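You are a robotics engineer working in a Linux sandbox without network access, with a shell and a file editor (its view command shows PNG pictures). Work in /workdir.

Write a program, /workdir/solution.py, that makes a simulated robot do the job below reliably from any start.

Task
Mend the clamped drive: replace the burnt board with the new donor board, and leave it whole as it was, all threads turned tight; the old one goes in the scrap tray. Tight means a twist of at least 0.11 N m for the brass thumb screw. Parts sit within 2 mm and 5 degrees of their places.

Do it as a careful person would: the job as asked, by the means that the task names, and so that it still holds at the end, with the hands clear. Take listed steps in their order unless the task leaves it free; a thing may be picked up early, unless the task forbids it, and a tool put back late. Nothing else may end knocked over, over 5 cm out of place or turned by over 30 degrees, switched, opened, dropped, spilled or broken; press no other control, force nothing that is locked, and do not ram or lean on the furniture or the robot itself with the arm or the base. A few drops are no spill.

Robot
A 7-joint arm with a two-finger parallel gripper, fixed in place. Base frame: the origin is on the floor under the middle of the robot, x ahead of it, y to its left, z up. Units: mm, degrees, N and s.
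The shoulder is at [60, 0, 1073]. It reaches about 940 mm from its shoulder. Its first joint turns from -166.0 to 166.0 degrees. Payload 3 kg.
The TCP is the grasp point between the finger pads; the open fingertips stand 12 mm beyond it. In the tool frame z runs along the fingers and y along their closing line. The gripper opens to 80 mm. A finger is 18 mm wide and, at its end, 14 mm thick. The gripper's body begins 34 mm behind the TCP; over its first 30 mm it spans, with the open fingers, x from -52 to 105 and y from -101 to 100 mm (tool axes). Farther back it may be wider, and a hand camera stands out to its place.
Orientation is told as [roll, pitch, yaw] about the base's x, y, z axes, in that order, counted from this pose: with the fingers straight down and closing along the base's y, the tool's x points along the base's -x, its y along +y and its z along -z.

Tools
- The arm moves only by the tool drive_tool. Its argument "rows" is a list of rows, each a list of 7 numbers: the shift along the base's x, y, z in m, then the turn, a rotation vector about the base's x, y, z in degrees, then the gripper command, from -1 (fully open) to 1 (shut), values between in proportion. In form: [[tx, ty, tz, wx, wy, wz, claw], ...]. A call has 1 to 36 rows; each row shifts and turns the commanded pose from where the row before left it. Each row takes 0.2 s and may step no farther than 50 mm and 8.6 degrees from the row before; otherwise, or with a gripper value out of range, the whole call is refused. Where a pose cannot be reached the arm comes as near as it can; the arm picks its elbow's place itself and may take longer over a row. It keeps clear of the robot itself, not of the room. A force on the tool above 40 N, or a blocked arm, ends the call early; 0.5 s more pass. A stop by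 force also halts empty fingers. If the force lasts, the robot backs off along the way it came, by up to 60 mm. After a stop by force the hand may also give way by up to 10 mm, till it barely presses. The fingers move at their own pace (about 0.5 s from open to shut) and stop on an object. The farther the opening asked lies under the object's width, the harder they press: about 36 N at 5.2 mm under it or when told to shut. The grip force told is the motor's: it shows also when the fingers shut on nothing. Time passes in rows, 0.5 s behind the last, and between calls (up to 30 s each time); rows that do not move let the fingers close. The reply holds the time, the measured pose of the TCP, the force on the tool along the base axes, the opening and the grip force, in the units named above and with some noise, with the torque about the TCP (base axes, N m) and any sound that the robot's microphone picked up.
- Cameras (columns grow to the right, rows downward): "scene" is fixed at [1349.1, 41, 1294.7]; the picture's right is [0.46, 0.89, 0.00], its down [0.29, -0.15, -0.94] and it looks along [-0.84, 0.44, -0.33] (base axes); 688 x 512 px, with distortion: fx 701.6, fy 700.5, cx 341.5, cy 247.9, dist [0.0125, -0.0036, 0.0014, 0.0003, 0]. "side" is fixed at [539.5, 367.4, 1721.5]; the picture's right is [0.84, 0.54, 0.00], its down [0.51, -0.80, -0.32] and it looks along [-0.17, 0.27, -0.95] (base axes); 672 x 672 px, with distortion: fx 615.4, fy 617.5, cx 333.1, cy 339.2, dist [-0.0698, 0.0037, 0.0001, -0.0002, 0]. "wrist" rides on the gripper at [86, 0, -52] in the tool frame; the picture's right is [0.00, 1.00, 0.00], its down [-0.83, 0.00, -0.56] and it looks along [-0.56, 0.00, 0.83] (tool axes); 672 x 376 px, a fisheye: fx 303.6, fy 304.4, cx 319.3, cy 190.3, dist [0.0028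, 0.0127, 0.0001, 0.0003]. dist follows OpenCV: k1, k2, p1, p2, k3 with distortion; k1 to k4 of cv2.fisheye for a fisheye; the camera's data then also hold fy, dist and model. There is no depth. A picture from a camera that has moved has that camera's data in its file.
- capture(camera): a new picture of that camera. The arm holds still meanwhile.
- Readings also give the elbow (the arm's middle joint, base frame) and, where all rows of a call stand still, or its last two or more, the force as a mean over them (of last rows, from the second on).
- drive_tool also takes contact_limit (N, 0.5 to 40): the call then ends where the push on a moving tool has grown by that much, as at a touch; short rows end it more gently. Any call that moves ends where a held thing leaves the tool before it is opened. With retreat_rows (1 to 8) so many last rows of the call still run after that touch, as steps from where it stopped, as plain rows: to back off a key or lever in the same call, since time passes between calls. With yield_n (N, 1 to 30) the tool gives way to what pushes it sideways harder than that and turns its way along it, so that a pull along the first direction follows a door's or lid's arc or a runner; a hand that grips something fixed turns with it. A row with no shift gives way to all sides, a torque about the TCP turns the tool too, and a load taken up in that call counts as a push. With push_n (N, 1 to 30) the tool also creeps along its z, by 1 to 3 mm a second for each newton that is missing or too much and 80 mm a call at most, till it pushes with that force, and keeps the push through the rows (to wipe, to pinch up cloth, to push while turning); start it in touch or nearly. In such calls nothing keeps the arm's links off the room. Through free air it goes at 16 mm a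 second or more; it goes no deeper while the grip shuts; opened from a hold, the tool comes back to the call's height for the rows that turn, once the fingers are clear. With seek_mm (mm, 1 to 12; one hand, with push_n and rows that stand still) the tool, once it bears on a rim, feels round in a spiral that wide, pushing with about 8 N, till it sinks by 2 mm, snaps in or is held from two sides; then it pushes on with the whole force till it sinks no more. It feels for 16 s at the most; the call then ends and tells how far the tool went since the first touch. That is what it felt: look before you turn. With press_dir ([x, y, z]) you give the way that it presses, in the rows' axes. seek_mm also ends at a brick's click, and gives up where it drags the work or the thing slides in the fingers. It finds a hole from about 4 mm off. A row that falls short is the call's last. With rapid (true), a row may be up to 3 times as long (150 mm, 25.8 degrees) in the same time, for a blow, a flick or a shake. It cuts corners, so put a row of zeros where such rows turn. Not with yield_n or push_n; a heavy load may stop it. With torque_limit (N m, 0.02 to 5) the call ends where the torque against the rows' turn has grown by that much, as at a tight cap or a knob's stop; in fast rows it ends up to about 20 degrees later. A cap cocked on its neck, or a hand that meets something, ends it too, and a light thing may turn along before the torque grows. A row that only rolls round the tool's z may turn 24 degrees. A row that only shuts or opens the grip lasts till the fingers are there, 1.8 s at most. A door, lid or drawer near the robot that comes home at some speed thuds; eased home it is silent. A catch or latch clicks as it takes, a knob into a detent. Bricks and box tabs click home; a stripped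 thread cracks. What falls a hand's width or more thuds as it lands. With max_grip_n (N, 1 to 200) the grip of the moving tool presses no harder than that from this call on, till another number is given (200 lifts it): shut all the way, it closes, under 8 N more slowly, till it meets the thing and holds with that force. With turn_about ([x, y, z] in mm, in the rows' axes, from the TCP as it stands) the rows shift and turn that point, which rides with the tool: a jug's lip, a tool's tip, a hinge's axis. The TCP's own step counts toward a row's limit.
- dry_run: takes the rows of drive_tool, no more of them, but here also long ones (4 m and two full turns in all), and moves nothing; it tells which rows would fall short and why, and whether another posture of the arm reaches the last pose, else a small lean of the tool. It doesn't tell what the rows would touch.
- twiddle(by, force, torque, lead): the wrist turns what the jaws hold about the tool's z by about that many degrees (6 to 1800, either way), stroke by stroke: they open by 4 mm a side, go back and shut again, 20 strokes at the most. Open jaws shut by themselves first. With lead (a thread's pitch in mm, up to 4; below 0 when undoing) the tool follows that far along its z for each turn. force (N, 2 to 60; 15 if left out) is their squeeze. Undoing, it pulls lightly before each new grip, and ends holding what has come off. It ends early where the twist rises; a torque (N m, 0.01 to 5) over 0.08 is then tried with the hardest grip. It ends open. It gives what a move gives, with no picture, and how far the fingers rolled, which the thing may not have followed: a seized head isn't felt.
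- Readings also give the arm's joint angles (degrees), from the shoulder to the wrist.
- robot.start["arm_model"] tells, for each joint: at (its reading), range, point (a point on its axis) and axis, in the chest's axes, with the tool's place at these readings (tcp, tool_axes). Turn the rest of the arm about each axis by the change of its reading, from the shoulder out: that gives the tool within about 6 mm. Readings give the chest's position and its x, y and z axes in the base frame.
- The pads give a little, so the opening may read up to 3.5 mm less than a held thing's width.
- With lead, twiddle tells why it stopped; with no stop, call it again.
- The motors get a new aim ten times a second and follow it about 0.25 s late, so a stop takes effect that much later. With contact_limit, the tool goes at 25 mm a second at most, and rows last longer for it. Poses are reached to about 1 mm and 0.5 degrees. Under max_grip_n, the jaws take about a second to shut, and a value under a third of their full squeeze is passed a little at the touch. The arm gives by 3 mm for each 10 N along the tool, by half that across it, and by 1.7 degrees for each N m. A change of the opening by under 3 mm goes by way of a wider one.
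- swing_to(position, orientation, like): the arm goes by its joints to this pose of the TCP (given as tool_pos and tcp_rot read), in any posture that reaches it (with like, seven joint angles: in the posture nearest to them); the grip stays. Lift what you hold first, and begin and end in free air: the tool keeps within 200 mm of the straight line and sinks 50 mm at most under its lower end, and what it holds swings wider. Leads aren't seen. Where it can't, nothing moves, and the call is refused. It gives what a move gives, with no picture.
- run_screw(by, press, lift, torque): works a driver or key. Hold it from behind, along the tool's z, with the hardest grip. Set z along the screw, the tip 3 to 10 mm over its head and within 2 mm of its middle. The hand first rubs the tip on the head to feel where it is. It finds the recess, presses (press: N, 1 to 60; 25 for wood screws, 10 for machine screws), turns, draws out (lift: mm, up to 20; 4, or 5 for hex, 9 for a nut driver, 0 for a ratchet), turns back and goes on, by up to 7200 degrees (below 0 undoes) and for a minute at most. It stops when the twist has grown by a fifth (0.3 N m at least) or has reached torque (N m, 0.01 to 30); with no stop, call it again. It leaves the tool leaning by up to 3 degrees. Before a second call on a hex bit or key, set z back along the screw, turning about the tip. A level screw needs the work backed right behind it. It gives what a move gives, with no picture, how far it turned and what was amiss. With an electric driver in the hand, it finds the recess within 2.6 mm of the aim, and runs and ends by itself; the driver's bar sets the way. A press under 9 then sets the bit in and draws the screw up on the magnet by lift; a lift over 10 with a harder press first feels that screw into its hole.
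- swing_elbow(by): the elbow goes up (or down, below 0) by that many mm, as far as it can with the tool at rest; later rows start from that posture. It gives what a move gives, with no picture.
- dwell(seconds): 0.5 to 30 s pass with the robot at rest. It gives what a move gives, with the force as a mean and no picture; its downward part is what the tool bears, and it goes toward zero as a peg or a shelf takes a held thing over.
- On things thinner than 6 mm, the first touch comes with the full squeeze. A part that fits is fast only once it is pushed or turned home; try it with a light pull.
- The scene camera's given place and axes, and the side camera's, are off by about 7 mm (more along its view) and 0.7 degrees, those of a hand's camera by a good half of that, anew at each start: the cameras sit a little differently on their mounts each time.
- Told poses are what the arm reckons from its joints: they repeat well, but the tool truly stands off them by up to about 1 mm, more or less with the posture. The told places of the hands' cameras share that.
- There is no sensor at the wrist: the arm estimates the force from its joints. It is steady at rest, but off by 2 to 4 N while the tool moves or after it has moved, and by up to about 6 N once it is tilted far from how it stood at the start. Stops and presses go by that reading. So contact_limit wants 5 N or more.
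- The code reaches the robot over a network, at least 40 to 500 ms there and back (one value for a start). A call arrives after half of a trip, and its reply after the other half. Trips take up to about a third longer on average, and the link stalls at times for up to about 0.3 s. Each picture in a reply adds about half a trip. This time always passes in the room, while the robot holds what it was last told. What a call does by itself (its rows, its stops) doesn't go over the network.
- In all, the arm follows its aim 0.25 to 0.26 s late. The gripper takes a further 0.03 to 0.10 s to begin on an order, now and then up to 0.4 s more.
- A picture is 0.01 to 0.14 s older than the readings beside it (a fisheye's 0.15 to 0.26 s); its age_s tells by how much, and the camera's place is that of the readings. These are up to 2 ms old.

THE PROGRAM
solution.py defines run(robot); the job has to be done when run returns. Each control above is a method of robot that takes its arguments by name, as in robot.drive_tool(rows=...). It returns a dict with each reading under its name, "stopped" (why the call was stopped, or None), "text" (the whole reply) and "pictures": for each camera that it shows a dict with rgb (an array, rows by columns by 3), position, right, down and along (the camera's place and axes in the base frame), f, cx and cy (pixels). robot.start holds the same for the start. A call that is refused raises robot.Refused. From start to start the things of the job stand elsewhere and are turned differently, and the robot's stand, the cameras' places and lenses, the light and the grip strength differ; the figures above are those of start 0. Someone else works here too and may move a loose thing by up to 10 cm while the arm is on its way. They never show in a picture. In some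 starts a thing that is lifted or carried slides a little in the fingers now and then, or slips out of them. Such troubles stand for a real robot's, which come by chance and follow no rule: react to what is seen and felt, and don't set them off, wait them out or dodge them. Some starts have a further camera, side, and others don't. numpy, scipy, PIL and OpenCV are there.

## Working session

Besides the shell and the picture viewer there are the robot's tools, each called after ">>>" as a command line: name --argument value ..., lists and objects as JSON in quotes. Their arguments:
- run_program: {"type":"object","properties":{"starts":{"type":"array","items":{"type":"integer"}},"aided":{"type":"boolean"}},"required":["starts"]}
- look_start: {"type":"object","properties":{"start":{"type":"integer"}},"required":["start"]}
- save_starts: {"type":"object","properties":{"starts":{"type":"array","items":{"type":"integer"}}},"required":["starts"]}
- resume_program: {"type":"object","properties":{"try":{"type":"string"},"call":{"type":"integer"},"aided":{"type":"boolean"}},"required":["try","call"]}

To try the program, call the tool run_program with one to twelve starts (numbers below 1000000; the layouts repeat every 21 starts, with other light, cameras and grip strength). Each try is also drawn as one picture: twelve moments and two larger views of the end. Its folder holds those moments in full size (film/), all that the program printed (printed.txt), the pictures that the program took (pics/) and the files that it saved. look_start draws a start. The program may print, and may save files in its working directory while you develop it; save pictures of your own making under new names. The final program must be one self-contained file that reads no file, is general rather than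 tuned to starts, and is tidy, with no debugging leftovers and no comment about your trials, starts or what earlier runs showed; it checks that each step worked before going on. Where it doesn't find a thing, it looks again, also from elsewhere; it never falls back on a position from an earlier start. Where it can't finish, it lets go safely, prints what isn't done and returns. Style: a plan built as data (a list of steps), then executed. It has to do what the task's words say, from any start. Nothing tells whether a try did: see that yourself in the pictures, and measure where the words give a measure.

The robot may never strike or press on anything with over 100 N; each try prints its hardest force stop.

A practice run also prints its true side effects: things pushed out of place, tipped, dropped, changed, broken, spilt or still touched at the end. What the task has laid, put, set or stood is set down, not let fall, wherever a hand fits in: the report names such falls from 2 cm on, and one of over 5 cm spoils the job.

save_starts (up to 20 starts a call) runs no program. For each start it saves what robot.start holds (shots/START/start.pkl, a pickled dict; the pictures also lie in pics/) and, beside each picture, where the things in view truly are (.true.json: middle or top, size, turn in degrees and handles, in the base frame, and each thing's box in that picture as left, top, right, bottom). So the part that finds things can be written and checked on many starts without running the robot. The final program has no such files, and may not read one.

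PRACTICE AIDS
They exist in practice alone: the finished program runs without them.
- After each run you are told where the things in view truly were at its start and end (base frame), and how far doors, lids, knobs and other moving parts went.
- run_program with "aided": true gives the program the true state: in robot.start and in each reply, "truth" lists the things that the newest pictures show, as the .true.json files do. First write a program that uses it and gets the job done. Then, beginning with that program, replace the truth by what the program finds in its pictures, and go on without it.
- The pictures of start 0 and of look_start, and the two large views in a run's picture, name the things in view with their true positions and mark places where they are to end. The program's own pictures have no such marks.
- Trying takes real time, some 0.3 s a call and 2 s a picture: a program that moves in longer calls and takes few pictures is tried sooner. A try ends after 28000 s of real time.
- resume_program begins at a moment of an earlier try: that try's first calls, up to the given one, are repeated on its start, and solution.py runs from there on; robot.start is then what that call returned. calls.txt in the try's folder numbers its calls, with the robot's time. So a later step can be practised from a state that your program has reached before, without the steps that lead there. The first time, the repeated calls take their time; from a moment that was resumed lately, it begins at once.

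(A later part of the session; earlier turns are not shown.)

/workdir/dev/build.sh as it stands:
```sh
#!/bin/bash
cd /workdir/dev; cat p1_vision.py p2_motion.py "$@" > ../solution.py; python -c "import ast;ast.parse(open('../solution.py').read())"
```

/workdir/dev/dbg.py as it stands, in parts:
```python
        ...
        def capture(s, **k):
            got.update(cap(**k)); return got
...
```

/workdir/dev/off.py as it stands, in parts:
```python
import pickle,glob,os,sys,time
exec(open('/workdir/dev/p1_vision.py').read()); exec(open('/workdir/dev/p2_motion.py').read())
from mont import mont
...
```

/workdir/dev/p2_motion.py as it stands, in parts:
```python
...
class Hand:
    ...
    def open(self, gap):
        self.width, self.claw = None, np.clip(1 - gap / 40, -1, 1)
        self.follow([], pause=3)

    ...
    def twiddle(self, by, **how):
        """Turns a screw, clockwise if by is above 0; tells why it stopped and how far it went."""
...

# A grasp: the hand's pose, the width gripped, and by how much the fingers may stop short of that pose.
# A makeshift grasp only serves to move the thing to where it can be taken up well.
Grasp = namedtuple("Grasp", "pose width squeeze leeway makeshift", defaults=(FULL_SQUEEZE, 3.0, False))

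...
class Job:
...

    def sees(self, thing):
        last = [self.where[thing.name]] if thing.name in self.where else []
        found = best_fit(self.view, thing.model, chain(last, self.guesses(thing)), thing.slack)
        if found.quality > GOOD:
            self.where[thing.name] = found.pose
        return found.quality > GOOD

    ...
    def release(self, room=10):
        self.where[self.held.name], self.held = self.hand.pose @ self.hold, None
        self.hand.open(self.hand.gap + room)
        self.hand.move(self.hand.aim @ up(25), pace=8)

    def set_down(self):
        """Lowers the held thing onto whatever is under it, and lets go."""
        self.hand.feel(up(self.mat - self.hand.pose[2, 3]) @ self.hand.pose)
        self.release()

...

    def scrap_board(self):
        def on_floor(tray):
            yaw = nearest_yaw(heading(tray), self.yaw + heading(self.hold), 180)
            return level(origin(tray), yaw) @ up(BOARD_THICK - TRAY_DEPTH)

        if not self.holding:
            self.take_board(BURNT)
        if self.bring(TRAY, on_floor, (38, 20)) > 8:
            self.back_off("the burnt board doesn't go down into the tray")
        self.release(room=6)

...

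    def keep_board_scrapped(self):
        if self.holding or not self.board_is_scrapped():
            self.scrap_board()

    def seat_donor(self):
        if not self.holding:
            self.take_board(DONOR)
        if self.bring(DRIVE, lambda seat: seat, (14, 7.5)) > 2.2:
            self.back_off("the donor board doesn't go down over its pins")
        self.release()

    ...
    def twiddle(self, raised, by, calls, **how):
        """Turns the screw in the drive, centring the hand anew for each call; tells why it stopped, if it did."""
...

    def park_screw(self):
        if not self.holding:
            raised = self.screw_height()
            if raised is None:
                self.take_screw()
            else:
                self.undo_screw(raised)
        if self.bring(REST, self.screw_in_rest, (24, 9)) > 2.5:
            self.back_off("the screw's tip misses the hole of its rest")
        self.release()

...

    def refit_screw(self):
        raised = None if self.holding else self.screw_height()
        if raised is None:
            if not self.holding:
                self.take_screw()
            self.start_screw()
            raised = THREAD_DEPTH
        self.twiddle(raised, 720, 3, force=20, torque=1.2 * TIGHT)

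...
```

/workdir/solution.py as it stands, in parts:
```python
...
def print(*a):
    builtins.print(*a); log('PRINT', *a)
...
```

```bash
cd /workdir/dev; sed -i 's/self.bring(TRAY, on_floor, (38, 20))/self.bring(TRAY, on_floor, (38,))/' p2_motion.py; ./build.sh; cd ..; awk 'length>120 {print FILENAME": "FNR": "length}' solution.py; python - <<'EOF'
import ast,re
s=open('/workdir/solution.py').read(); t=ast.parse(s)
names=set()
for n in ast.walk(t):
    if isinstance(n,ast.FunctionDef): names.add(n.name)
for n in t.body:
    if isinstance(n,ast.Assign):
        for x in ast.walk(n.targets[0]):
            if isinstance(x,ast.Name): names.add(x.id)
    if isinstance(n,(ast.Import,ast.ImportFrom)):
        for a in n.names: names.add(a.asname or a.name)
print([n for n in names if len(re.findall(r'\b%s\b'%n,s))<2])
EOF
grep -n -i "start\b\|trial\|earlier\|debug\|truth\|open(" solution.py | cut -c1-140; sed -n '/def take(self/,/def leads/p' solution.py
```

```text
['run']
194:    measure, start, full = {
201:    return np.clip((measure - start) / (full - start), 0, 1)
260:def arc(centre, radius, layer, count, start=0.0, end=2 * np.pi, **more):
261:    angle = start + (end - start) * (np.arange(count) + 0.5) / count
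319:    return [arc((0, 0, 0), FACE_RADIUS, "brass", 10, start, start + np.pi / 3)
320:            for start in first + np.arange(3) * np.pi / 3]
410:    start = level(origin(sightings[-1][2]), heading(sightings[-1][2]))
411:    start[2, 3] = start[2, 3] if height is None else height
416:        return mount @ pose(values[:3], values[3:6]), start @ pose(values[6:9], values[9:])
507:        self.robot, self.reading = robot, robot.start
508:        self.mount = inv(self.pose) @ told_camera(robot.start["pictures"]["wrist"])    # the camera's pose on it
528:            self.open(self.width + 10)
581:    def open(self, gap):
591:            self.open(max(found, width) + 8)
761:            self.hand.open(self.hand.gap + 8)
765:            self.hand.open(gap)
835:        self.hand.open(self.hand.gap + room)
852:        yield from seen_in(self.robot.start["pictures"])
853:        x, y, z = self.robot.start["tool_pos"]
880:        self.hand.open(2 * BOARD_HALF[0] + 12)
1078:                self.hand.open(SCREW_WIDTH + 12)
1104:        start, self.held = self.hand.pose, None
1105:        self.hand.follow([up(-0.8) @ spun(start, origin(start @ self.hold), -turn) for turn in range(0, 121, 6)])
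1109:        self.hand.open(SCREW_WIDTH + 12)
1130:            self.hand.open(SCREW_WIDTH + 12)
    def take(self, thing, at, grasps):
        """Feels its way down to the first of the grasps that has room, grips the thing and lifts it a little."""
        for grasp in grasps:
            self.ready(grasp.width + 8)
            self.travel(grasp.pose @ up(50))
            if not self.hand.move(grasp.pose @ up(12), pace=5, contact_limit=12):
                self.hand.feel(grasp.pose)
            short = norm(origin(grasp.pose) - origin(self.hand.pose))
            if short < grasp.leeway:
                self.hand.grip(grasp.width, grasp.squeeze)
                self.held, self.hold, self.misses = thing, inv(self.hand.pose) @ at, 0
                if self.hand.rise(8, pace=2.5, contact_limit=10):
                    self.release()
                    raise Trouble(f"the {thing.name} doesn't come free")
                if grasp.makeshift or short > 2.4:
                    self.put_aside()
                    raise Trouble(f"the {thing.name} had to be moved to a free place first")
                return
        self.back_off(f"the fingers can't get down at the {thing.name}")

    def put_aside(self):
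        """Sets the held thing down in a free place: a screw with its tip ahead, a board as on the drive."""
        axis, wanted = (2, -self.work[:3, 0]) if self.held is SCREW else (0, self.seat[:3, 0])
        spots = [self.free_place() @ level((0, 0, 20), turn) @ pose(-origin(self.hold) * [1, 1, 0])
                 for turn in (0, -90, 90)]
        self.travel(max(spots, key=lambda spot: (spot @ self.hold)[:3, axis] @ wanted))
        self.set_down()

    def bring(self, base, target_on, heights):
        """Carries the held thing to the pose target_on(pose of base), and lowers it till it bears.

        It looks again at each of the heights over that pose. Tells how far above it the thing stays.
        """
        target, heights = target_on(self.last_place(base)), list(heights)
        for _ in range(8):
            self.look_from(up(heights[0]) @ target @ inv(self.hold))
            target = target_on(self.mark_drive() if base is DRIVE else self.find(base))
            if self.hold_seen and norm(origin(up(heights[0]) @ target) - origin(self.hand.pose @ self.hold)) < 2.5:
                if len(heights) == 1:
                    self.hand.move(up(heights[0] - 1) @ target @ inv(self.hold), pace=2)
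                    self.hand.feel(up(-4) @ target @ inv(self.hold))
                    return (self.hand.pose @ self.hold)[2, 3] - target[2, 3]
                heights.pop(0)
        self.put_aside()
        raise Trouble(f"what is held can't be lined up with the {base.name}")

    def back_off(self, trouble):
        """Rises from a failed try; a thing that keeps missing its place is set down to be gripped anew."""
        self.hand.rise(8, pace=4)
        self.misses += 1
        if self.holding and self.misses >= 3:
            self.put_aside()
        raise Trouble(trouble)

    def release(self, room=10):
        self.where[self.held.name], self.held = self.hand.pose @ self.hold, None
        self.hand.open(self.hand.gap + room)
        self.hand.move(self.hand.aim @ up(25), pace=8)

    def set_down(self):
        """Lowers the held thing onto whatever is under it, and lets go."""
        self.hand.feel(up(self.mat - self.hand.pose[2, 3]) @ self.hand.pose)
        self.release()

    # ------------------------------------------------------------ finding the drive

    def leads(self):
```

```bash
cd /workdir/dev; sed -i 's/\.open(/.open_to(/g; s/def open(self/def open_to(self/' p2_motion.py; python - <<'EOF'
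s=open('/workdir/dev/p2_motion.py').read()
s=s.replace('''    def release(self, room=10):
''','''    def release(self, room=10):
        """Opens the fingers by so much and draws them up off the thing."""
''')
s=s.replace('''    def set_down(self):
        """Lowers the held thing onto whatever is under it, and lets go."""''','''    def set_down(self):
        """Lowers the held thing onto whatever is under it, and lets go."""''')
s=s.replace('''    def refit_screw(self):
''','''    def refit_screw(self):
        """Starts the screw in its thread, unless it stands there already, and runs it down."""
''')
s=s.replace('''    def park_screw(self):
''','''    def park_screw(self):
        """Takes the screw, out of the drive or from where it lies, and stands it in its rest."""
''')
s=s.replace('''    def keep_board_scrapped(self):
''','''    def keep_board_scrapped(self):
        """Puts the burnt board back if it or the tray has been moved meanwhile."""
''')
s=s.replace('''    def scrap_board(self):
''','''    def scrap_board(self):
        """Lays the burnt board down in the middle of the tray."""
''')
s=s.replace('''    def seat_donor(self):
''','''    def seat_donor(self):
        """Lowers the donor board over the drive's pins."""
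''')
s=s.replace('''    def sees(self, thing):
''','''    def sees(self, thing):
        """Tells whether the newest picture shows a thing, and notes where."""
''')
s=s.replace('''

# A grasp: the hand's pose''','''
# A grasp: the hand's pose''')
open('/workdir/dev/p2_motion.py','w').write(s)
EOF
./build.sh; cd ..; awk 'length>120 {print FILENAME": "FNR": "length}' solution.py; grep -c "open(" solution.py; wc -l solution.py; sed -n '484,500p;606,640p' solution.py
```

```text
0
1190 solution.py
             rest_model(filled=False), (5, 5, 0, 0, 0, 5))
FILLED_REST = REST._replace(model=rest_model(filled=True))
SCREW = Thing("thumb screw", "brass", head_shape, 20, (0,), (15.0,), screw_model, (3, 1, 3, 1, 6, 0))


# ---------------------------------------------------------------- the hand

FINGERTIP = 12.2        # how far the fingertips reach beyond the TCP
WRIST_RANGE = (-195, 105)


class Trouble(Exception):
    """Something went wrong that a new try at the step may mend."""


class Hand:
    """The arm with its gripper and camera.
        for side in (-1, 1):
            for inner, outer, half, low, high in ((0.3, 15, 10, -12.5, 12), (6, 34, 12, 9, 50)):
                near, far = sorted([side * (self.gap / 2 + inner), side * (self.gap / 2 + outer)])
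                blocks.append((self.pose, np.array([[-half, near, low], [half, far, high]])))
        return View(self.robot.capture(camera="wrist")["pictures"]["wrist"], self.pose @ self.mount, blocks)


# ---------------------------------------------------------------- the job

# A board is held by its connector, as near to its middle as may be; the screw by its head.
CONNECTOR_WIDTH, CONNECTOR_LENGTH, _ = CONNECTOR[1] - CONNECTOR[0]
SCREW_WIDTH, SCREW_BITE = 2 * HEAD_RADIUS, 10.2
LIGHT_SQUEEZE, FIRM_SQUEEZE, FULL_SQUEEZE = 14, 30, 200    # N
TIGHT = 0.11            # N m
MOST_SWING = 16.0       # a thing that hangs more askew in the fingers is taken up anew
OVERVIEW = 240.0        # how high the hand stands over a thing to see all round it

# How a held thing may have slid and swung between the pads.
SLIDES = [pose((x, 0, z), (0, swing, 0))
          for swing in (0, -9, 9) for z in (0, -3.5) for x in (0, -3.5, 3.5, -7, 7)]

# A grasp: the hand's pose, the width gripped, and by how much the fingers may stop short of that pose.
# A makeshift grasp only serves to move the thing to where it can be taken up well.
Grasp = namedtuple("Grasp", "pose width squeeze leeway makeshift", defaults=(FULL_SQUEEZE, 3.0, False))


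def lookout(at, height, yaw):
    """The hand's pose, so high over a thing, that has the thing in the middle of the picture."""
    return level(origin(at) + [0, 0, height], yaw) @ pose((min(0.0, 54 - 0.62 * height), 0, 0))


def nearest_yaw(yaw, wanted, period):
    return yaw + period * round((wanted - yaw) / period)
```

>>> run_program --starts '[20,1054,2055,3056,4057,5058]'

```text
start 20: the program ran to its end; ended at 439 s after 143 calls; force stops 0; side effects: none; picture: runs/041_start20/film.png
truly, at the start (base frame, mm): donor board middle [290.0, 563.0, 770.0], turned -9.0 degrees; brass thumb screw middle [497.0, 583.0, 795.0], turned 0.0 degrees; burnt board middle [495.0, 585.0, 790.0], turned 0.0 degrees; scrap tray top [627.0, 490.0, 756.0], turned 0.0 degrees
truly, at the end (base frame, mm): donor board middle [495.0, 585.0, 790.0], turned 0.0 degrees; brass thumb screw middle [497.0, 583.0, 795.0], turned -39.0 degrees; burnt board middle [626.0, 491.0, 760.0], turned -1.0 degrees; scrap tray top [627.0, 490.0, 756.0], turned 0.0 degrees; screw rest middle [430.0, 440.0, 759.0], turned 0.0 degrees; scrap tray middle [627.0, 490.0, 763.0], turned 0.0 degrees; board rest middle [290.0, 563.0, 759.0], turned -9.0 degrees; yellow cloth middle [783.0, 515.0, 768.0], its own corners [[864.0, 495.0, 757.0], [805.0, 460.0, 751.0], [718.0, 431.0, 757.0], [787.0, 645.0, 751.0]], 35% lying open
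The drive is mended.

start 1054: the program ran to its end; ended at 576 s after 194 calls; force stops 0; side effects: none; picture: runs/041_start1054/film.png
truly, at the start (base frame, mm): donor board middle [198.0, 559.0, 770.0], turned 1.0 degrees; brass thumb screw middle [397.0, 583.0, 795.0], turned 0.0 degrees; burnt board middle [395.0, 585.0, 790.0], turned 0.0 degrees; scrap tray top [527.0, 490.0, 756.0], turned 0.0 degrees; screw rest middle [330.0, 440.0, 759.0], turned 0.0 degrees; scrap tray middle [527.0, 490.0, 763.0], turned 0.0 degrees; board rest middle [198.0, 559.0, 759.0], turned 1.0 degrees
truly, at the end (base frame, mm): donor board middle [395.0, 585.0, 790.0], turned 0.0 degrees; brass thumb screw middle [397.0, 583.0, 795.0], turned -37.0 degrees; burnt board middle [527.0, 490.0, 760.0], turned 0.0 degrees; scrap tray top [527.0, 490.0, 756.0], turned 0.0 degrees; screw rest middle [330.0, 440.0, 759.0], turned 0.0 degrees; scrap tray middle [527.0, 490.0, 763.0], turned 0.0 degrees; board rest middle [197.0, 559.0, 759.0], turned 1.0 degrees; yellow cloth middle [683.0, 514.0, 768.0], its own corners [[765.0, 495.0, 757.0], [706.0, 459.0, 751.0], [618.0, 431.0, 757.0], [687.0, 645.0, 751.0]], 35% lying open
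Trying to seat the donor board on the drive: it slipped out of the fingers.
Trying to seat the donor board on the drive: the donor board had to be moved to a free place first.
The drive is mended.

start 2055: the program ran to its end; ended at 476 s after 145 calls; force stops 0; side effects: none; picture: runs/041_start2055/film.png
truly, at the start (base frame, mm): donor board middle [292.0, 510.0, 770.0], turned -18.0 degrees; brass thumb screw middle [497.0, 633.0, 795.0], turned 0.0 degrees; burnt board middle [495.0, 635.0, 790.0], turned 0.0 degrees; scrap tray top [627.0, 540.0, 756.0], turned 0.0 degrees; blue corner bumper middle [30.0, 506.0, 758.0], turned 4.0 degrees; ribbed case lid middle [105.0, 635.0, 758.0], turned 12.0 degrees; board rest middle [292.0, 510.0, 759.0], turned -18.0 degrees; blue corner bumper middle [-20.0, 500.0, 758.0], turned 95.0 degrees; blue corner bumper middle [-70.0, 506.0, 758.0], turned -84.0 degrees; lower case half middle [-45.0, 620.0, 758.0], turned 0.0 degrees; screw rest middle [430.0, 490.0, 759.0], turned 0.0 degrees
truly, at the end (base frame, mm): donor board middle [495.0, 635.0, 790.0], turned 0.0 degrees; brass thumb screw middle [497.0, 633.0, 795.0], turned -38.0 degrees; burnt board middle [627.0, 540.0, 760.0], turned 0.0 degrees; scrap tray top [627.0, 540.0, 756.0], turned 0.0 degrees; screw rest middle [431.0, 490.0, 759.0], turned 0.0 degrees; scrap tray middle [627.0, 540.0, 763.0], turned 0.0 degrees; board rest middle [292.0, 510.0, 759.0], turned -18.0 degrees; yellow cloth middle [783.0, 564.0, 768.0], its own corners [[865.0, 545.0, 757.0], [806.0, 509.0, 751.0], [718.0, 481.0, 757.0], [787.0, 695.0, 751.0]], 35% lying open
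The drive is mended.

start 3056: the program ran to its end; ended at 508 s after 144 calls; force stops 0; side effects: none; picture: runs/041_start3056/film.png
truly, at the start (base frame, mm): donor board middle [225.0, 494.0, 770.0], turned -3.0 degrees; brass thumb screw middle [447.0, 633.0, 795.0], turned 0.0 degrees; burnt board middle [445.0, 635.0, 790.0], turned 0.0 degrees; scrap tray top [577.0, 540.0, 756.0], turned 0.0 degrees; blue corner bumper middle [-20.0, 506.0, 758.0], turned 4.0 degrees; blue corner bumper middle [-70.0, 500.0, 758.0], turned 95.0 degrees; ribbed case lid middle [55.0, 635.0, 758.0], turned 12.0 degrees; blue corner bumper middle [-120.0, 506.0, 758.0], turned -84.0 degrees; lower case half middle [-95.0, 620.0, 758.0], turned 0.0 degrees; board rest middle [225.0, 494.0, 759.0], turned -3.0 degrees; green bridge board middle [-242.0, 615.0, 770.0], turned 0.0 degrees; parts board middle [-243.0, 635.0, 761.0], turned 0.0 degrees; small bare drive middle [-243.0, 685.0, 770.0], turned 0.0 degrees; leaflet middle [-95.0, 934.0, 883.0], turned 0.0 degrees
truly, at the end (base frame, mm): donor board middle [445.0, 635.0, 790.0], turned 0.0 degrees; brass thumb screw middle [447.0, 633.0, 795.0], turned -40.0 degrees; burnt board middle [577.0, 539.0, 760.0], turned 1.0 degrees; scrap tray top [577.0, 540.0, 756.0], turned 0.0 degrees; screw rest middle [380.0, 490.0, 759.0], turned 0.0 degrees; scrap tray middle [577.0, 540.0, 763.0], turned 0.0 degrees; board rest middle [225.0, 494.0, 759.0], turned -3.0 degrees; yellow cloth middle [733.0, 564.0, 768.0], its own corners [[815.0, 545.0, 757.0], [756.0, 509.0, 751.0], [668.0, 481.0, 757.0], [737.0, 695.0, 751.0]], 35% lying open
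The drive is mended.

start 4057: the program ran to its end; ended at 474 s after 143 calls; force stops 0; side effects: none; picture: runs/041_start4057/film.png
truly, at the start (base frame, mm): donor board middle [198.0, 559.0, 770.0], turned 1.0 degrees; brass thumb screw middle [397.0, 583.0, 795.0], turned 0.0 degrees; burnt board middle [395.0, 585.0, 790.0], turned 0.0 degrees; scrap tray top [527.0, 490.0, 756.0], turned 0.0 degrees; screw rest middle [330.0, 440.0, 759.0], turned 0.0 degrees; board rest middle [198.0, 559.0, 759.0], turned 1.0 degrees; ribbed case lid middle [5.0, 585.0, 758.0], turned 12.0 degrees; blue corner bumper middle [-70.0, 456.0, 758.0], turned 4.0 degrees; scrap tray middle [527.0, 490.0, 763.0], turned 0.0 degrees
truly, at the end (base frame, mm): donor board middle [395.0, 585.0, 790.0], turned 0.0 degrees; brass thumb screw middle [397.0, 583.0, 795.0], turned -40.0 degrees; burnt board middle [527.0, 490.0, 760.0], turned 0.0 degrees; scrap tray top [527.0, 490.0, 756.0], turned 0.0 degrees; screw rest middle [330.0, 441.0, 759.0], turned 0.0 degrees; scrap tray middle [527.0, 490.0, 763.0], turned 0.0 degrees; board rest middle [198.0, 559.0, 759.0], turned 1.0 degrees; yellow cloth middle [683.0, 514.0, 768.0], its own corners [[765.0, 495.0, 757.0], [706.0, 459.0, 751.0], [618.0, 431.0, 757.0], [687.0, 645.0, 751.0]], 35% lying open
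The drive is mended.

start 5058: the program ran to its end; ended at 488 s after 143 calls; force stops 0; side effects: none; picture: runs/041_start5058/film.png
truly, at the start (base frame, mm): donor board middle [292.0, 511.0, 770.0], turned -18.0 degrees; brass thumb screw middle [497.0, 633.0, 795.0], turned 0.0 degrees; burnt board middle [495.0, 635.0, 790.0], turned 0.0 degrees; scrap tray top [627.0, 540.0, 756.0], turned 0.0 degrees; screw rest middle [430.0, 490.0, 759.0], turned 0.0 degrees; board rest middle [292.0, 511.0, 759.0], turned -18.0 degrees
truly, at the end (base frame, mm): donor board middle [495.0, 635.0, 790.0], turned 0.0 degrees; brass thumb screw middle [497.0, 633.0, 795.0], turned -79.0 degrees; burnt board middle [627.0, 540.0, 760.0], turned 0.0 degrees; scrap tray top [627.0, 540.0, 756.0], turned 0.0 degrees; screw rest middle [430.0, 491.0, 759.0], turned 0.0 degrees; scrap tray middle [627.0, 540.0, 763.0], turned 0.0 degrees; board rest middle [292.0, 511.0, 759.0], turned -18.0 degrees; yellow cloth middle [783.0, 565.0, 768.0], its own corners [[864.0, 545.0, 757.0], [805.0, 510.0, 751.0], [718.0, 481.0, 757.0], [787.0, 695.0, 751.0]], 35% lying open
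The drive is mended.
```

```bash
cd /workdir/runs; ls 041_start5058; grep -n -i "twiddle" 041_start5058/calls.txt | cut -c1-260; tail -n 22 041_start5058/calls.txt | cut -c1-160; cmp /workdir/solution.py <(cat /workdir/dev/p1_vision.py /workdir/dev/p2_motion.py) && echo same
```

```text
calls.txt
film
film.png
pics
printed.txt
solution.py
22:22 99.2 s twiddle
24:24 163.1 s twiddle
26:26 173.3 s twiddle
115:115 364.5 s twiddle
117:117 428.3 s twiddle
124:124 448.6 s twiddle
122 434.3 s capture
123 436.4 s drive_tool
124 448.6 s twiddle
125 451.5 s drive_tool
126 454.0 s drive_tool
127 458.3 s drive_tool
128 459.9 s drive_tool
129 464.2 s drive_tool
130 466.7 s drive_tool
131 470.9 s drive_tool
132 472.6 s drive_tool
133 473.9 s drive_tool
134 475.6 s drive_tool
135 477.8 s drive_tool
136 479.1 s drive_tool
137 479.5 s capture
138 481.0 s drive_tool
139 483.2 s drive_tool
140 483.6 s capture
141 485.1 s drive_tool
142 485.4 s capture
143 488.1 s drive_tool
same
```

View /workdir/runs/041_start5058/film.png

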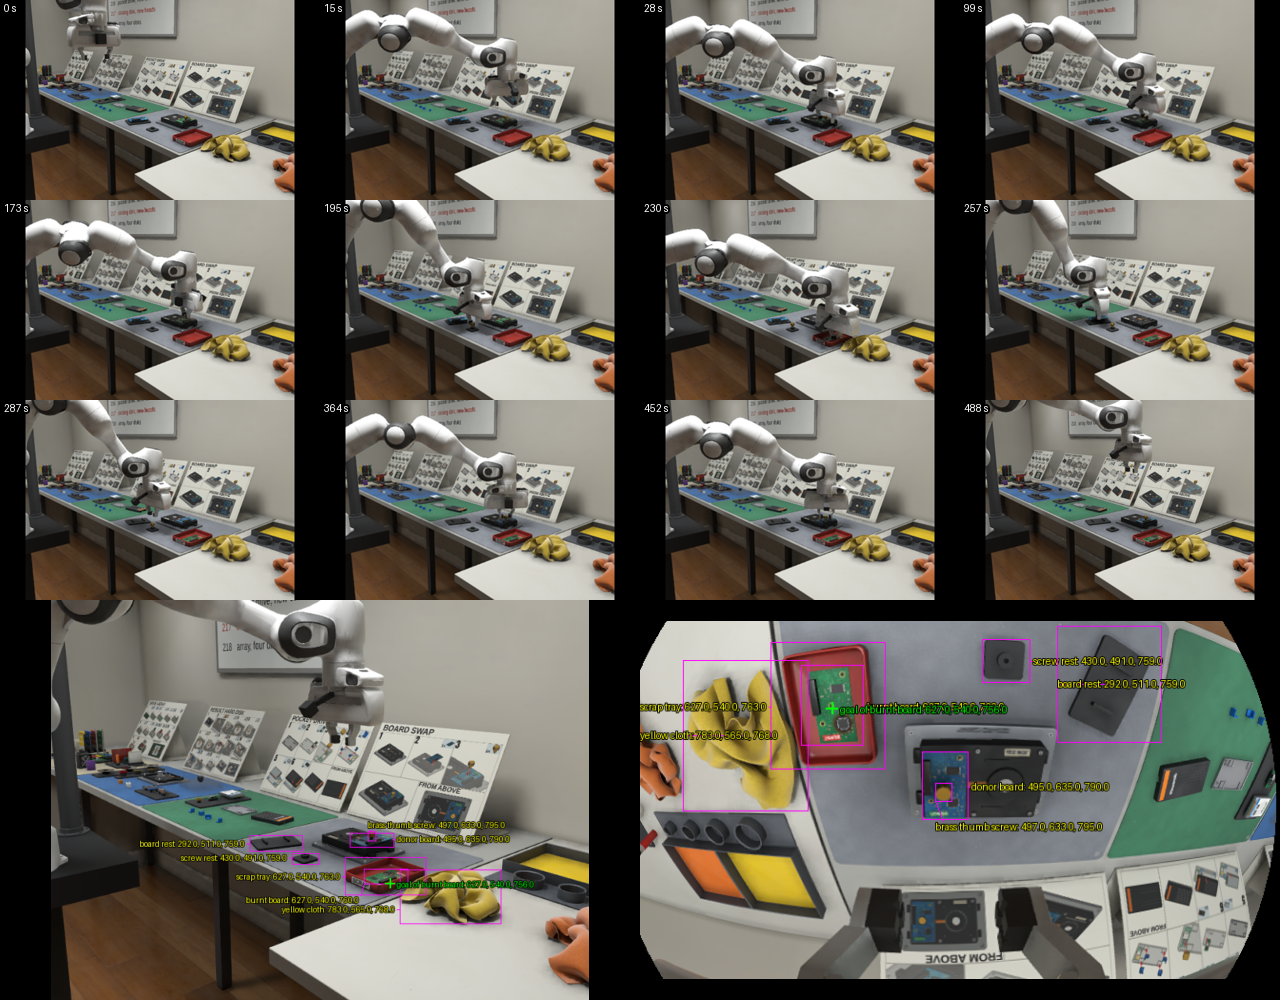

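```bash
cd /workdir; cp solution.py dev/final_solution.py; cat > solution.py <<'EOF'
import numpy as np
def run(robot):
    def show(tag, r):
        t = [x for x in robot.capture(camera='wrist').get('truth', []) if x['name'] == 'brass thumb screw']
        print(tag, '|', r.get('stopped'), '| rolled', r.get('fingers rolled'), '| crack' if 'crack' in r.get('text', '') else '| no crack', '| screw', [(x['centre'], x['yaw']) for x in t])
    show('resumed', robot.start)
    for k in range(2):
        show('twiddle 0.165', robot.twiddle(by=360, force=60, torque=0.165, lead=0.7))
EOF
```

```text
(no output)
```

>>> resume_program --try "041_start5058" --call 117 --aided true

```text
start 5058: the program ran to its end; ended at 454 s after 5 calls; force stops 0; side effects: none; picture: runs/042_start5058/film.png
truly, at the start (base frame, mm): donor board middle [292.0, 511.0, 770.0], turned -18.0 degrees; brass thumb screw middle [497.0, 633.0, 795.0], turned 0.0 degrees; burnt board middle [495.0, 635.0, 790.0], turned 0.0 degrees; scrap tray top [627.0, 540.0, 756.0], turned 0.0 degrees; screw rest middle [430.0, 490.0, 759.0], turned 0.0 degrees; board rest middle [292.0, 511.0, 759.0], turned -18.0 degrees
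truly, at the end (base frame, mm): donor board middle [495.0, 635.0, 790.0], turned 0.0 degrees; brass thumb screw middle [497.0, 633.0, 795.0], turned -68.0 degrees; burnt board middle [627.0, 540.0, 760.0], turned 0.0 degrees; scrap tray top [627.0, 540.0, 756.0], turned 0.0 degrees; screw rest middle [430.0, 491.0, 759.0], turned 0.0 degrees; scrap tray middle [627.0, 540.0, 763.0], turned 0.0 degrees; board rest middle [292.0, 511.0, 759.0], turned -18.0 degrees; yellow cloth middle [783.0, 565.0, 768.0], its own corners [[864.0, 545.0, 757.0], [805.0, 510.0, 751.0], [718.0, 481.0, 757.0], [787.0, 695.0, 751.0]], 35% lying open; leaflet middle [396.0, 949.0, 883.0], turned 2.0 degrees; ribbed case lid middle [105.0, 635.0, 758.0], turned 12.0 degrees
resumed | the twist at the wrist rose to the torque asked for | rolled 655.0 | no crack | screw [([497.0, 633.0, 795.0], -64.0)]
twiddle 0.165 | the twist at the wrist rose to the torque asked for | rolled 2.0 | no crack | screw [([497.0, 633.0, 795.0], -69.0)]
twiddle 0.165 | the twist at the wrist rose to the torque asked for | rolled 2.0 | no crack | screw [([497.0, 633.0, 795.0], -68.0)]
```

>>> resume_program --try "041_start5058" --call 132 --aided true

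```text
start 5058: the program ran to its end; ended at 499 s after 5 calls; force stops 0; side effects: none; picture: runs/043_start5058/film.png
truly, at the start (base frame, mm): donor board middle [292.0, 511.0, 770.0], turned -18.0 degrees; brass thumb screw middle [497.0, 633.0, 795.0], turned 0.0 degrees; burnt board middle [495.0, 635.0, 790.0], turned 0.0 degrees; scrap tray top [627.0, 540.0, 756.0], turned 0.0 degrees; screw rest middle [430.0, 490.0, 759.0], turned 0.0 degrees; board rest middle [292.0, 511.0, 759.0], turned -18.0 degrees
truly, at the end (base frame, mm): donor board middle [495.0, 635.0, 790.0], turned 0.0 degrees; brass thumb screw middle [497.0, 633.0, 795.0], turned -69.0 degrees; burnt board middle [627.0, 540.0, 760.0], turned 0.0 degrees; scrap tray top [627.0, 540.0, 756.0], turned 0.0 degrees; screw rest middle [430.0, 491.0, 759.0], turned 0.0 degrees; scrap tray middle [627.0, 540.0, 763.0], turned 0.0 degrees; board rest middle [292.0, 511.0, 759.0], turned -18.0 degrees; yellow cloth middle [783.0, 565.0, 768.0], its own corners [[864.0, 545.0, 757.0], [805.0, 510.0, 751.0], [718.0, 481.0, 757.0], [787.0, 695.0, 751.0]], 35% lying open; leaflet middle [396.0, 949.0, 883.0], turned 2.0 degrees; ribbed case lid middle [105.0, 635.0, 758.0], turned 12.0 degrees
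resumed | None | rolled None | no crack | screw [([497.0, 633.0, 795.0], -79.0)]
twiddle 0.165 | the twist at the wrist rose to the torque asked for | rolled 0.0 | no crack | screw [([497.0, 633.0, 795.0], -74.0)]
twiddle 0.165 | the twist at the wrist rose to the torque asked for | rolled 2.0 | no crack | screw [([497.0, 633.0, 795.0], -69.0)]
```

```bash
cd /workdir; cp dev/final_solution.py solution.py; cmp solution.py runs/041_start5058/solution.py && echo restored
```

```text
restored
```

```bash
cd /workdir; cmp solution.py runs/041_start5058/solution.py && echo "final file in place"
```

```text
final file in place
```

>>> run_program --starts '[6101,17203,28305,39407,140509,251611,362713,473815,584917,696019]'

```text
start 6101: the program ran to its end; ended at 470 s after 144 calls; force stops 0; side effects: none; picture: runs/044_start6101/film.png
truly, at the start (base frame, mm): donor board middle [224.0, 494.0, 770.0], turned -3.0 degrees; brass thumb screw middle [447.0, 633.0, 795.0], turned 0.0 degrees; burnt board middle [445.0, 635.0, 790.0], turned 0.0 degrees; scrap tray top [577.0, 540.0, 756.0], turned 0.0 degrees; screw rest middle [380.0, 490.0, 759.0], turned 0.0 degrees; board rest middle [224.0, 494.0, 759.0], turned -3.0 degrees
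truly, at the end (base frame, mm): donor board middle [445.0, 635.0, 790.0], turned 0.0 degrees; brass thumb screw middle [447.0, 633.0, 795.0], turned -40.0 degrees; burnt board middle [575.0, 540.0, 760.0], turned 0.0 degrees; scrap tray top [577.0, 540.0, 756.0], turned 0.0 degrees; screw rest middle [380.0, 490.0, 759.0], turned 0.0 degrees; scrap tray middle [577.0, 540.0, 763.0], turned 0.0 degrees; board rest middle [224.0, 494.0, 759.0], turned -3.0 degrees; yellow cloth middle [733.0, 565.0, 768.0], its own corners [[814.0, 545.0, 757.0], [755.0, 510.0, 751.0], [668.0, 481.0, 757.0], [737.0, 695.0, 751.0]], 35% lying open
The drive is mended.

start 17203: the program ran to its end; ended at 501 s after 145 calls; force stops 0; side effects: none; picture: runs/044_start17203/film.png
truly, at the start (base frame, mm): donor board middle [198.0, 559.0, 770.0], turned 1.0 degrees; brass thumb screw middle [397.0, 583.0, 795.0], turned 0.0 degrees; burnt board middle [395.0, 585.0, 790.0], turned 0.0 degrees; scrap tray top [527.0, 490.0, 756.0], turned 0.0 degrees
truly, at the end (base frame, mm): donor board middle [395.0, 585.0, 790.0], turned 0.0 degrees; brass thumb screw middle [397.0, 583.0, 795.0], turned -39.0 degrees; burnt board middle [529.0, 490.0, 760.0], turned 0.0 degrees; scrap tray top [527.0, 490.0, 756.0], turned 0.0 degrees; screw rest middle [330.0, 440.0, 759.0], turned 0.0 degrees; scrap tray middle [527.0, 490.0, 763.0], turned 0.0 degrees; board rest middle [198.0, 559.0, 759.0], turned 1.0 degrees; yellow cloth middle [683.0, 514.0, 768.0], its own corners [[765.0, 495.0, 757.0], [706.0, 459.0, 751.0], [618.0, 431.0, 757.0], [687.0, 645.0, 751.0]], 35% lying open
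The drive is mended.

start 28305: the program ran to its end; ended at 482 s after 141 calls; force stops 0; side effects: none; picture: runs/044_start28305/film.png
truly, at the start (base frame, mm): donor board middle [292.0, 511.0, 770.0], turned -18.0 degrees; brass thumb screw middle [497.0, 633.0, 795.0], turned 0.0 degrees; burnt board middle [495.0, 635.0, 790.0], turned 0.0 degrees; scrap tray top [627.0, 540.0, 756.0], turned 0.0 degrees; screw rest middle [430.0, 490.0, 759.0], turned 0.0 degrees; board rest middle [292.0, 511.0, 759.0], turned -18.0 degrees; scrap tray middle [627.0, 540.0, 763.0], turned 0.0 degrees
truly, at the end (base frame, mm): donor board middle [495.0, 635.0, 790.0], turned 0.0 degrees; brass thumb screw middle [497.0, 633.0, 795.0], turned -41.0 degrees; burnt board middle [625.0, 540.0, 760.0], turned 0.0 degrees; scrap tray top [627.0, 540.0, 756.0], turned 0.0 degrees; screw rest middle [430.0, 490.0, 759.0], turned 0.0 degrees; scrap tray middle [627.0, 540.0, 763.0], turned 0.0 degrees; board rest middle [292.0, 511.0, 759.0], turned -18.0 degrees; yellow cloth middle [783.0, 565.0, 768.0], its own corners [[864.0, 545.0, 757.0], [805.0, 510.0, 751.0], [718.0, 481.0, 757.0], [787.0, 695.0, 751.0]], 35% lying open
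The drive is mended.

start 39407: the program ran to its end; ended at 476 s after 143 calls; force stops 0; side effects: none; picture: runs/044_start39407/film.png
truly, at the start (base frame, mm): donor board middle [225.0, 494.0, 770.0], turned -3.0 degrees; brass thumb screw middle [447.0, 633.0, 795.0], turned 0.0 degrees; burnt board middle [445.0, 635.0, 790.0], turned 0.0 degrees; scrap tray top [577.0, 540.0, 756.0], turned 0.0 degrees; board rest middle [225.0, 494.0, 759.0], turned -3.0 degrees; screw rest middle [380.0, 490.0, 759.0], turned 0.0 degrees; ribbed case lid middle [55.0, 635.0, 758.0], turned 12.0 degrees; blue corner bumper middle [-20.0, 506.0, 758.0], turned 4.0 degrees; blue corner bumper middle [-70.0, 500.0, 758.0], turned 95.0 degrees; blue corner bumper middle [-120.0, 506.0, 758.0], turned -84.0 degrees; scrap tray middle [577.0, 540.0, 763.0], turned 0.0 degrees; lower case half middle [-95.0, 620.0, 758.0], turned 0.0 degrees
truly, at the end (base frame, mm): donor board middle [445.0, 635.0, 790.0], turned 0.0 degrees; brass thumb screw middle [447.0, 633.0, 795.0], turned -40.0 degrees; burnt board middle [576.0, 540.0, 760.0], turned 1.0 degrees; scrap tray top [577.0, 540.0, 756.0], turned 0.0 degrees; screw rest middle [380.0, 490.0, 759.0], turned 0.0 degrees; scrap tray middle [577.0, 540.0, 763.0], turned 0.0 degrees; board rest middle [225.0, 494.0, 759.0], turned -3.0 degrees; yellow cloth middle [733.0, 564.0, 768.0], its own corners [[815.0, 545.0, 757.0], [756.0, 509.0, 751.0], [668.0, 481.0, 757.0], [737.0, 695.0, 751.0]], 35% lying open; leaflet middle [377.0, 949.0, 883.0], turned -5.0 degrees
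The drive is mended.

start 140509: the program ran to its end; ended at 432 s after 143 calls; force stops 0; side effects: none; picture: runs/044_start140509/film.png
truly, at the start (base frame, mm): donor board middle [317.0, 508.0, 770.0], turned -25.0 degrees; brass thumb screw middle [497.0, 633.0, 795.0], turned 0.0 degrees; burnt board middle [495.0, 635.0, 790.0], turned 0.0 degrees; scrap tray top [627.0, 540.0, 756.0], turned 0.0 degrees; blue corner bumper middle [30.0, 506.0, 758.0], turned 4.0 degrees; blue corner bumper middle [-20.0, 500.0, 758.0], turned 95.0 degrees; ribbed case lid middle [105.0, 635.0, 758.0], turned 12.0 degrees; blue corner bumper middle [-70.0, 506.0, 758.0], turned -84.0 degrees; lower case half middle [-45.0, 620.0, 758.0], turned 0.0 degrees; green bridge board middle [-192.0, 615.0, 770.0], turned 0.0 degrees; parts board middle [-193.0, 635.0, 761.0], turned 0.0 degrees; board rest middle [317.0, 508.0, 759.0], turned -25.0 degrees; small bare drive middle [-193.0, 685.0, 770.0], turned 0.0 degrees; leaflet middle [-45.0, 934.0, 883.0], turned 0.0 degrees
truly, at the end (base frame, mm): donor board middle [495.0, 635.0, 790.0], turned 0.0 degrees; brass thumb screw middle [497.0, 633.0, 795.0], turned -41.0 degrees; burnt board middle [627.0, 540.0, 760.0], turned 0.0 degrees; scrap tray top [627.0, 540.0, 756.0], turned 0.0 degrees; screw rest middle [430.0, 490.0, 759.0], turned 0.0 degrees; scrap tray middle [627.0, 540.0, 763.0], turned 0.0 degrees; board rest middle [317.0, 508.0, 759.0], turned -25.0 degrees; yellow cloth middle [783.0, 565.0, 768.0], its own corners [[864.0, 545.0, 757.0], [805.0, 510.0, 751.0], [718.0, 481.0, 757.0], [787.0, 695.0, 751.0]], 35% lying open
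The drive is mended.

start 251611: the program ran to its end; ended at 449 s after 157 calls; force stops 0; side effects: none; picture: runs/044_start251611/film.png
truly, at the start (base frame, mm): donor board middle [242.0, 519.0, 770.0], turned -9.0 degrees; brass thumb screw middle [447.0, 633.0, 795.0], turned 0.0 degrees; burnt board middle [445.0, 635.0, 790.0], turned 0.0 degrees; scrap tray top [577.0, 540.0, 756.0], turned 0.0 degrees; blue corner bumper middle [-70.0, 500.0, 758.0], turned 95.0 degrees; blue corner bumper middle [-120.0, 506.0, 758.0], turned -84.0 degrees; blue corner bumper middle [-20.0, 506.0, 758.0], turned 4.0 degrees; lower case half middle [-95.0, 620.0, 758.0], turned 0.0 degrees; green bridge board middle [-242.0, 615.0, 770.0], turned 0.0 degrees; ribbed case lid middle [55.0, 635.0, 758.0], turned 12.0 degrees; parts board middle [-243.0, 635.0, 761.0], turned 0.0 degrees; small bare drive middle [-243.0, 685.0, 770.0], turned 0.0 degrees; board rest middle [242.0, 519.0, 759.0], turned -9.0 degrees; head stack middle [-423.0, 525.0, 773.0], turned 0.0 degrees
truly, at the end (base frame, mm): donor board middle [445.0, 635.0, 790.0], turned 0.0 degrees; brass thumb screw middle [447.0, 633.0, 795.0], turned -39.0 degrees; burnt board middle [576.0, 540.0, 760.0], turned 0.0 degrees; scrap tray top [577.0, 540.0, 756.0], turned 0.0 degrees; screw rest middle [380.0, 490.0, 759.0], turned 0.0 degrees; scrap tray middle [577.0, 540.0, 763.0], turned 0.0 degrees; board rest middle [242.0, 519.0, 759.0], turned -9.0 degrees; yellow cloth middle [733.0, 564.0, 768.0], its own corners [[815.0, 545.0, 757.0], [756.0, 509.0, 751.0], [668.0, 481.0, 757.0], [737.0, 695.0, 751.0]], 35% lying open; leaflet middle [368.0, 933.0, 883.0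], turned 3.0 degrees
Trying to seat the donor board on the drive: it slipped out of the fingers.
The drive is mended.

start 362713: the program ran to its end; ended at 449 s after 144 calls; force stops 0; side effects: none; picture: runs/044_start362713/film.png
truly, at the start (base frame, mm): donor board middle [259.0, 595.0, 770.0], turned -10.0 degrees; brass thumb screw middle [447.0, 633.0, 795.0], turned 0.0 degrees; burnt board middle [445.0, 635.0, 790.0], turned 0.0 degrees; scrap tray top [577.0, 540.0, 756.0], turned 0.0 degrees; blue corner bumper middle [-20.0, 506.0, 758.0], turned 4.0 degrees; blue corner bumper middle [-70.0, 500.0, 758.0], turned 95.0 degrees; blue corner bumper middle [-120.0, 506.0, 758.0], turned -84.0 degrees; ribbed case lid middle [55.0, 635.0, 758.0], turned 12.0 degrees; board rest middle [259.0, 595.0, 759.0], turned -10.0 degrees; lower case half middle [-95.0, 620.0, 758.0], turned 0.0 degrees; screw rest middle [380.0, 490.0, 759.0], turned 0.0 degrees
truly, at the end (base frame, mm): donor board middle [445.0, 635.0, 790.0], turned 1.0 degrees; brass thumb screw middle [447.0, 633.0, 795.0], turned -40.0 degrees; burnt board middle [578.0, 540.0, 760.0], turned 0.0 degrees; scrap tray top [577.0, 540.0, 756.0], turned 0.0 degrees; screw rest middle [380.0, 490.0, 759.0], turned 0.0 degrees; scrap tray middle [577.0, 540.0, 763.0], turned 0.0 degrees; board rest middle [259.0, 595.0, 759.0], turned -10.0 degrees; yellow cloth middle [733.0, 564.0, 768.0], its own corners [[815.0, 545.0, 757.0], [756.0, 509.0, 751.0], [668.0, 481.0, 757.0], [737.0, 695.0, 751.0]], 35% lying open
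The drive is mended.

start 473815: the program ran to its end; ended at 482 s after 142 calls; force stops 0; side effects: none; picture: runs/044_start473815/film.png
truly, at the start (base frame, mm): donor board middle [212.0, 557.0, 770.0], turned 10.0 degrees; brass thumb screw middle [397.0, 683.0, 795.0], turned 0.0 degrees; burnt board middle [395.0, 685.0, 790.0], turned 0.0 degrees; scrap tray top [527.0, 590.0, 756.0], turned 0.0 degrees
truly, at the end (base frame, mm): donor board middle [395.0, 685.0, 790.0], turned 0.0 degrees; brass thumb screw middle [397.0, 683.0, 795.0], turned -38.0 degrees; burnt board middle [527.0, 590.0, 760.0], turned 0.0 degrees; scrap tray top [527.0, 590.0, 756.0], turned 0.0 degrees; screw rest middle [330.0, 540.0, 759.0], turned 0.0 degrees; scrap tray middle [527.0, 590.0, 763.0], turned 0.0 degrees; board rest middle [212.0, 557.0, 759.0], turned 10.0 degrees; yellow cloth middle [683.0, 615.0, 768.0], its own corners [[764.0, 595.0, 757.0], [705.0, 560.0, 751.0], [618.0, 531.0, 757.0], [687.0, 745.0, 751.0]], 35% lying open
The drive is mended.

start 584917: the program ran to its end; ended at 459 s after 157 calls; force stops 0; side effects: none; picture: runs/044_start584917/film.png
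truly, at the start (base frame, mm): donor board middle [198.0, 559.0, 770.0], turned 1.0 degrees; brass thumb screw middle [397.0, 583.0, 795.0], turned 0.0 degrees; burnt board middle [395.0, 585.0, 790.0], turned 0.0 degrees; scrap tray top [527.0, 490.0, 756.0], turned 0.0 degrees; blue corner bumper middle [-70.0, 456.0, 758.0], turned 4.0 degrees; blue corner bumper middle [-120.0, 450.0, 758.0], turned 95.0 degrees; blue corner bumper middle [-170.0, 456.0, 758.0], turned -84.0 degrees; ribbed case lid middle [5.0, 585.0, 758.0], turned 12.0 degrees; lower case half middle [-145.0, 570.0, 758.0], turned 0.0 degrees; green bridge board middle [-292.0, 565.0, 770.0], turned 0.0 degrees; board rest middle [198.0, 559.0, 759.0], turned 1.0 degrees; parts board middle [-293.0, 585.0, 761.0], turned 0.0 degrees; small bare drive middle [-293.0, 635.0, 770.0], turned 0.0 degrees
truly, at the end (base frame, mm): donor board middle [395.0, 585.0, 790.0], turned 0.0 degrees; brass thumb screw middle [397.0, 583.0, 795.0], turned -38.0 degrees; burnt board middle [528.0, 490.0, 760.0], turned 0.0 degrees; scrap tray top [527.0, 490.0, 756.0], turned 0.0 degrees; screw rest middle [330.0, 440.0, 759.0], turned 0.0 degrees; scrap tray middle [527.0, 490.0, 763.0], turned 0.0 degrees; board rest middle [198.0, 559.0, 759.0], turned 1.0 degrees; yellow cloth middle [683.0, 514.0, 768.0], its own corners [[765.0, 495.0, 757.0], [706.0, 459.0, 751.0], [618.0, 431.0, 757.0], [687.0, 645.0, 751.0]], 35% lying open
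Trying to seat the donor board on the drive: it slipped out of the fingers.
The drive is mended.

start 696019: the program ran to its end; ended at 472 s after 143 calls; force stops 0; side effects: none; picture: runs/044_start696019/film.png
truly, at the start (base frame, mm): donor board middle [285.0, 599.0, 770.0], turned 16.0 degrees; brass thumb screw middle [497.0, 633.0, 795.0], turned 0.0 degrees; burnt board middle [495.0, 635.0, 790.0], turned 0.0 degrees; scrap tray top [627.0, 540.0, 756.0], turned 0.0 degrees; screw rest middle [430.0, 490.0, 759.0], turned 0.0 degrees; board rest middle [285.0, 599.0, 759.0], turned 16.0 degrees
truly, at the end (base frame, mm): donor board middle [495.0, 635.0, 790.0], turned 0.0 degrees; brass thumb screw middle [497.0, 633.0, 795.0], turned -41.0 degrees; burnt board middle [625.0, 540.0, 760.0], turned 0.0 degrees; scrap tray top [627.0, 540.0, 756.0], turned 0.0 degrees; screw rest middle [430.0, 490.0, 759.0], turned 0.0 degrees; scrap tray middle [627.0, 540.0, 763.0], turned 0.0 degrees; board rest middle [285.0, 599.0, 759.0], turned 16.0 degrees; yellow cloth middle [783.0, 565.0, 768.0], its own corners [[864.0, 545.0, 757.0], [805.0, 510.0, 751.0], [718.0, 481.0, 757.0], [787.0, 695.0, 751.0]], 35% lying open; leaflet middle [450.0, 937.0, 883.0], turned 1.0 degrees
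The drive is mended.
```

```bash
cd /workdir && cmp solution.py dev/final_solution.py && echo same && python3 -m py_compile solution.py && wc -l solution.py && grep -nE "open\(|pickle|truth|imwrite|\.save\(" solution.py; ls runs | tail -18
```

```text
same
1190 solution.py
041_start1054
041_start20
041_start2055
041_start3056
041_start4057
041_start5058
042_start5058
043_start5058
044_start140509
044_start17203
044_start251611
044_start28305
044_start362713
044_start39407
044_start473815
044_start584917
044_start6101
044_start696019
```

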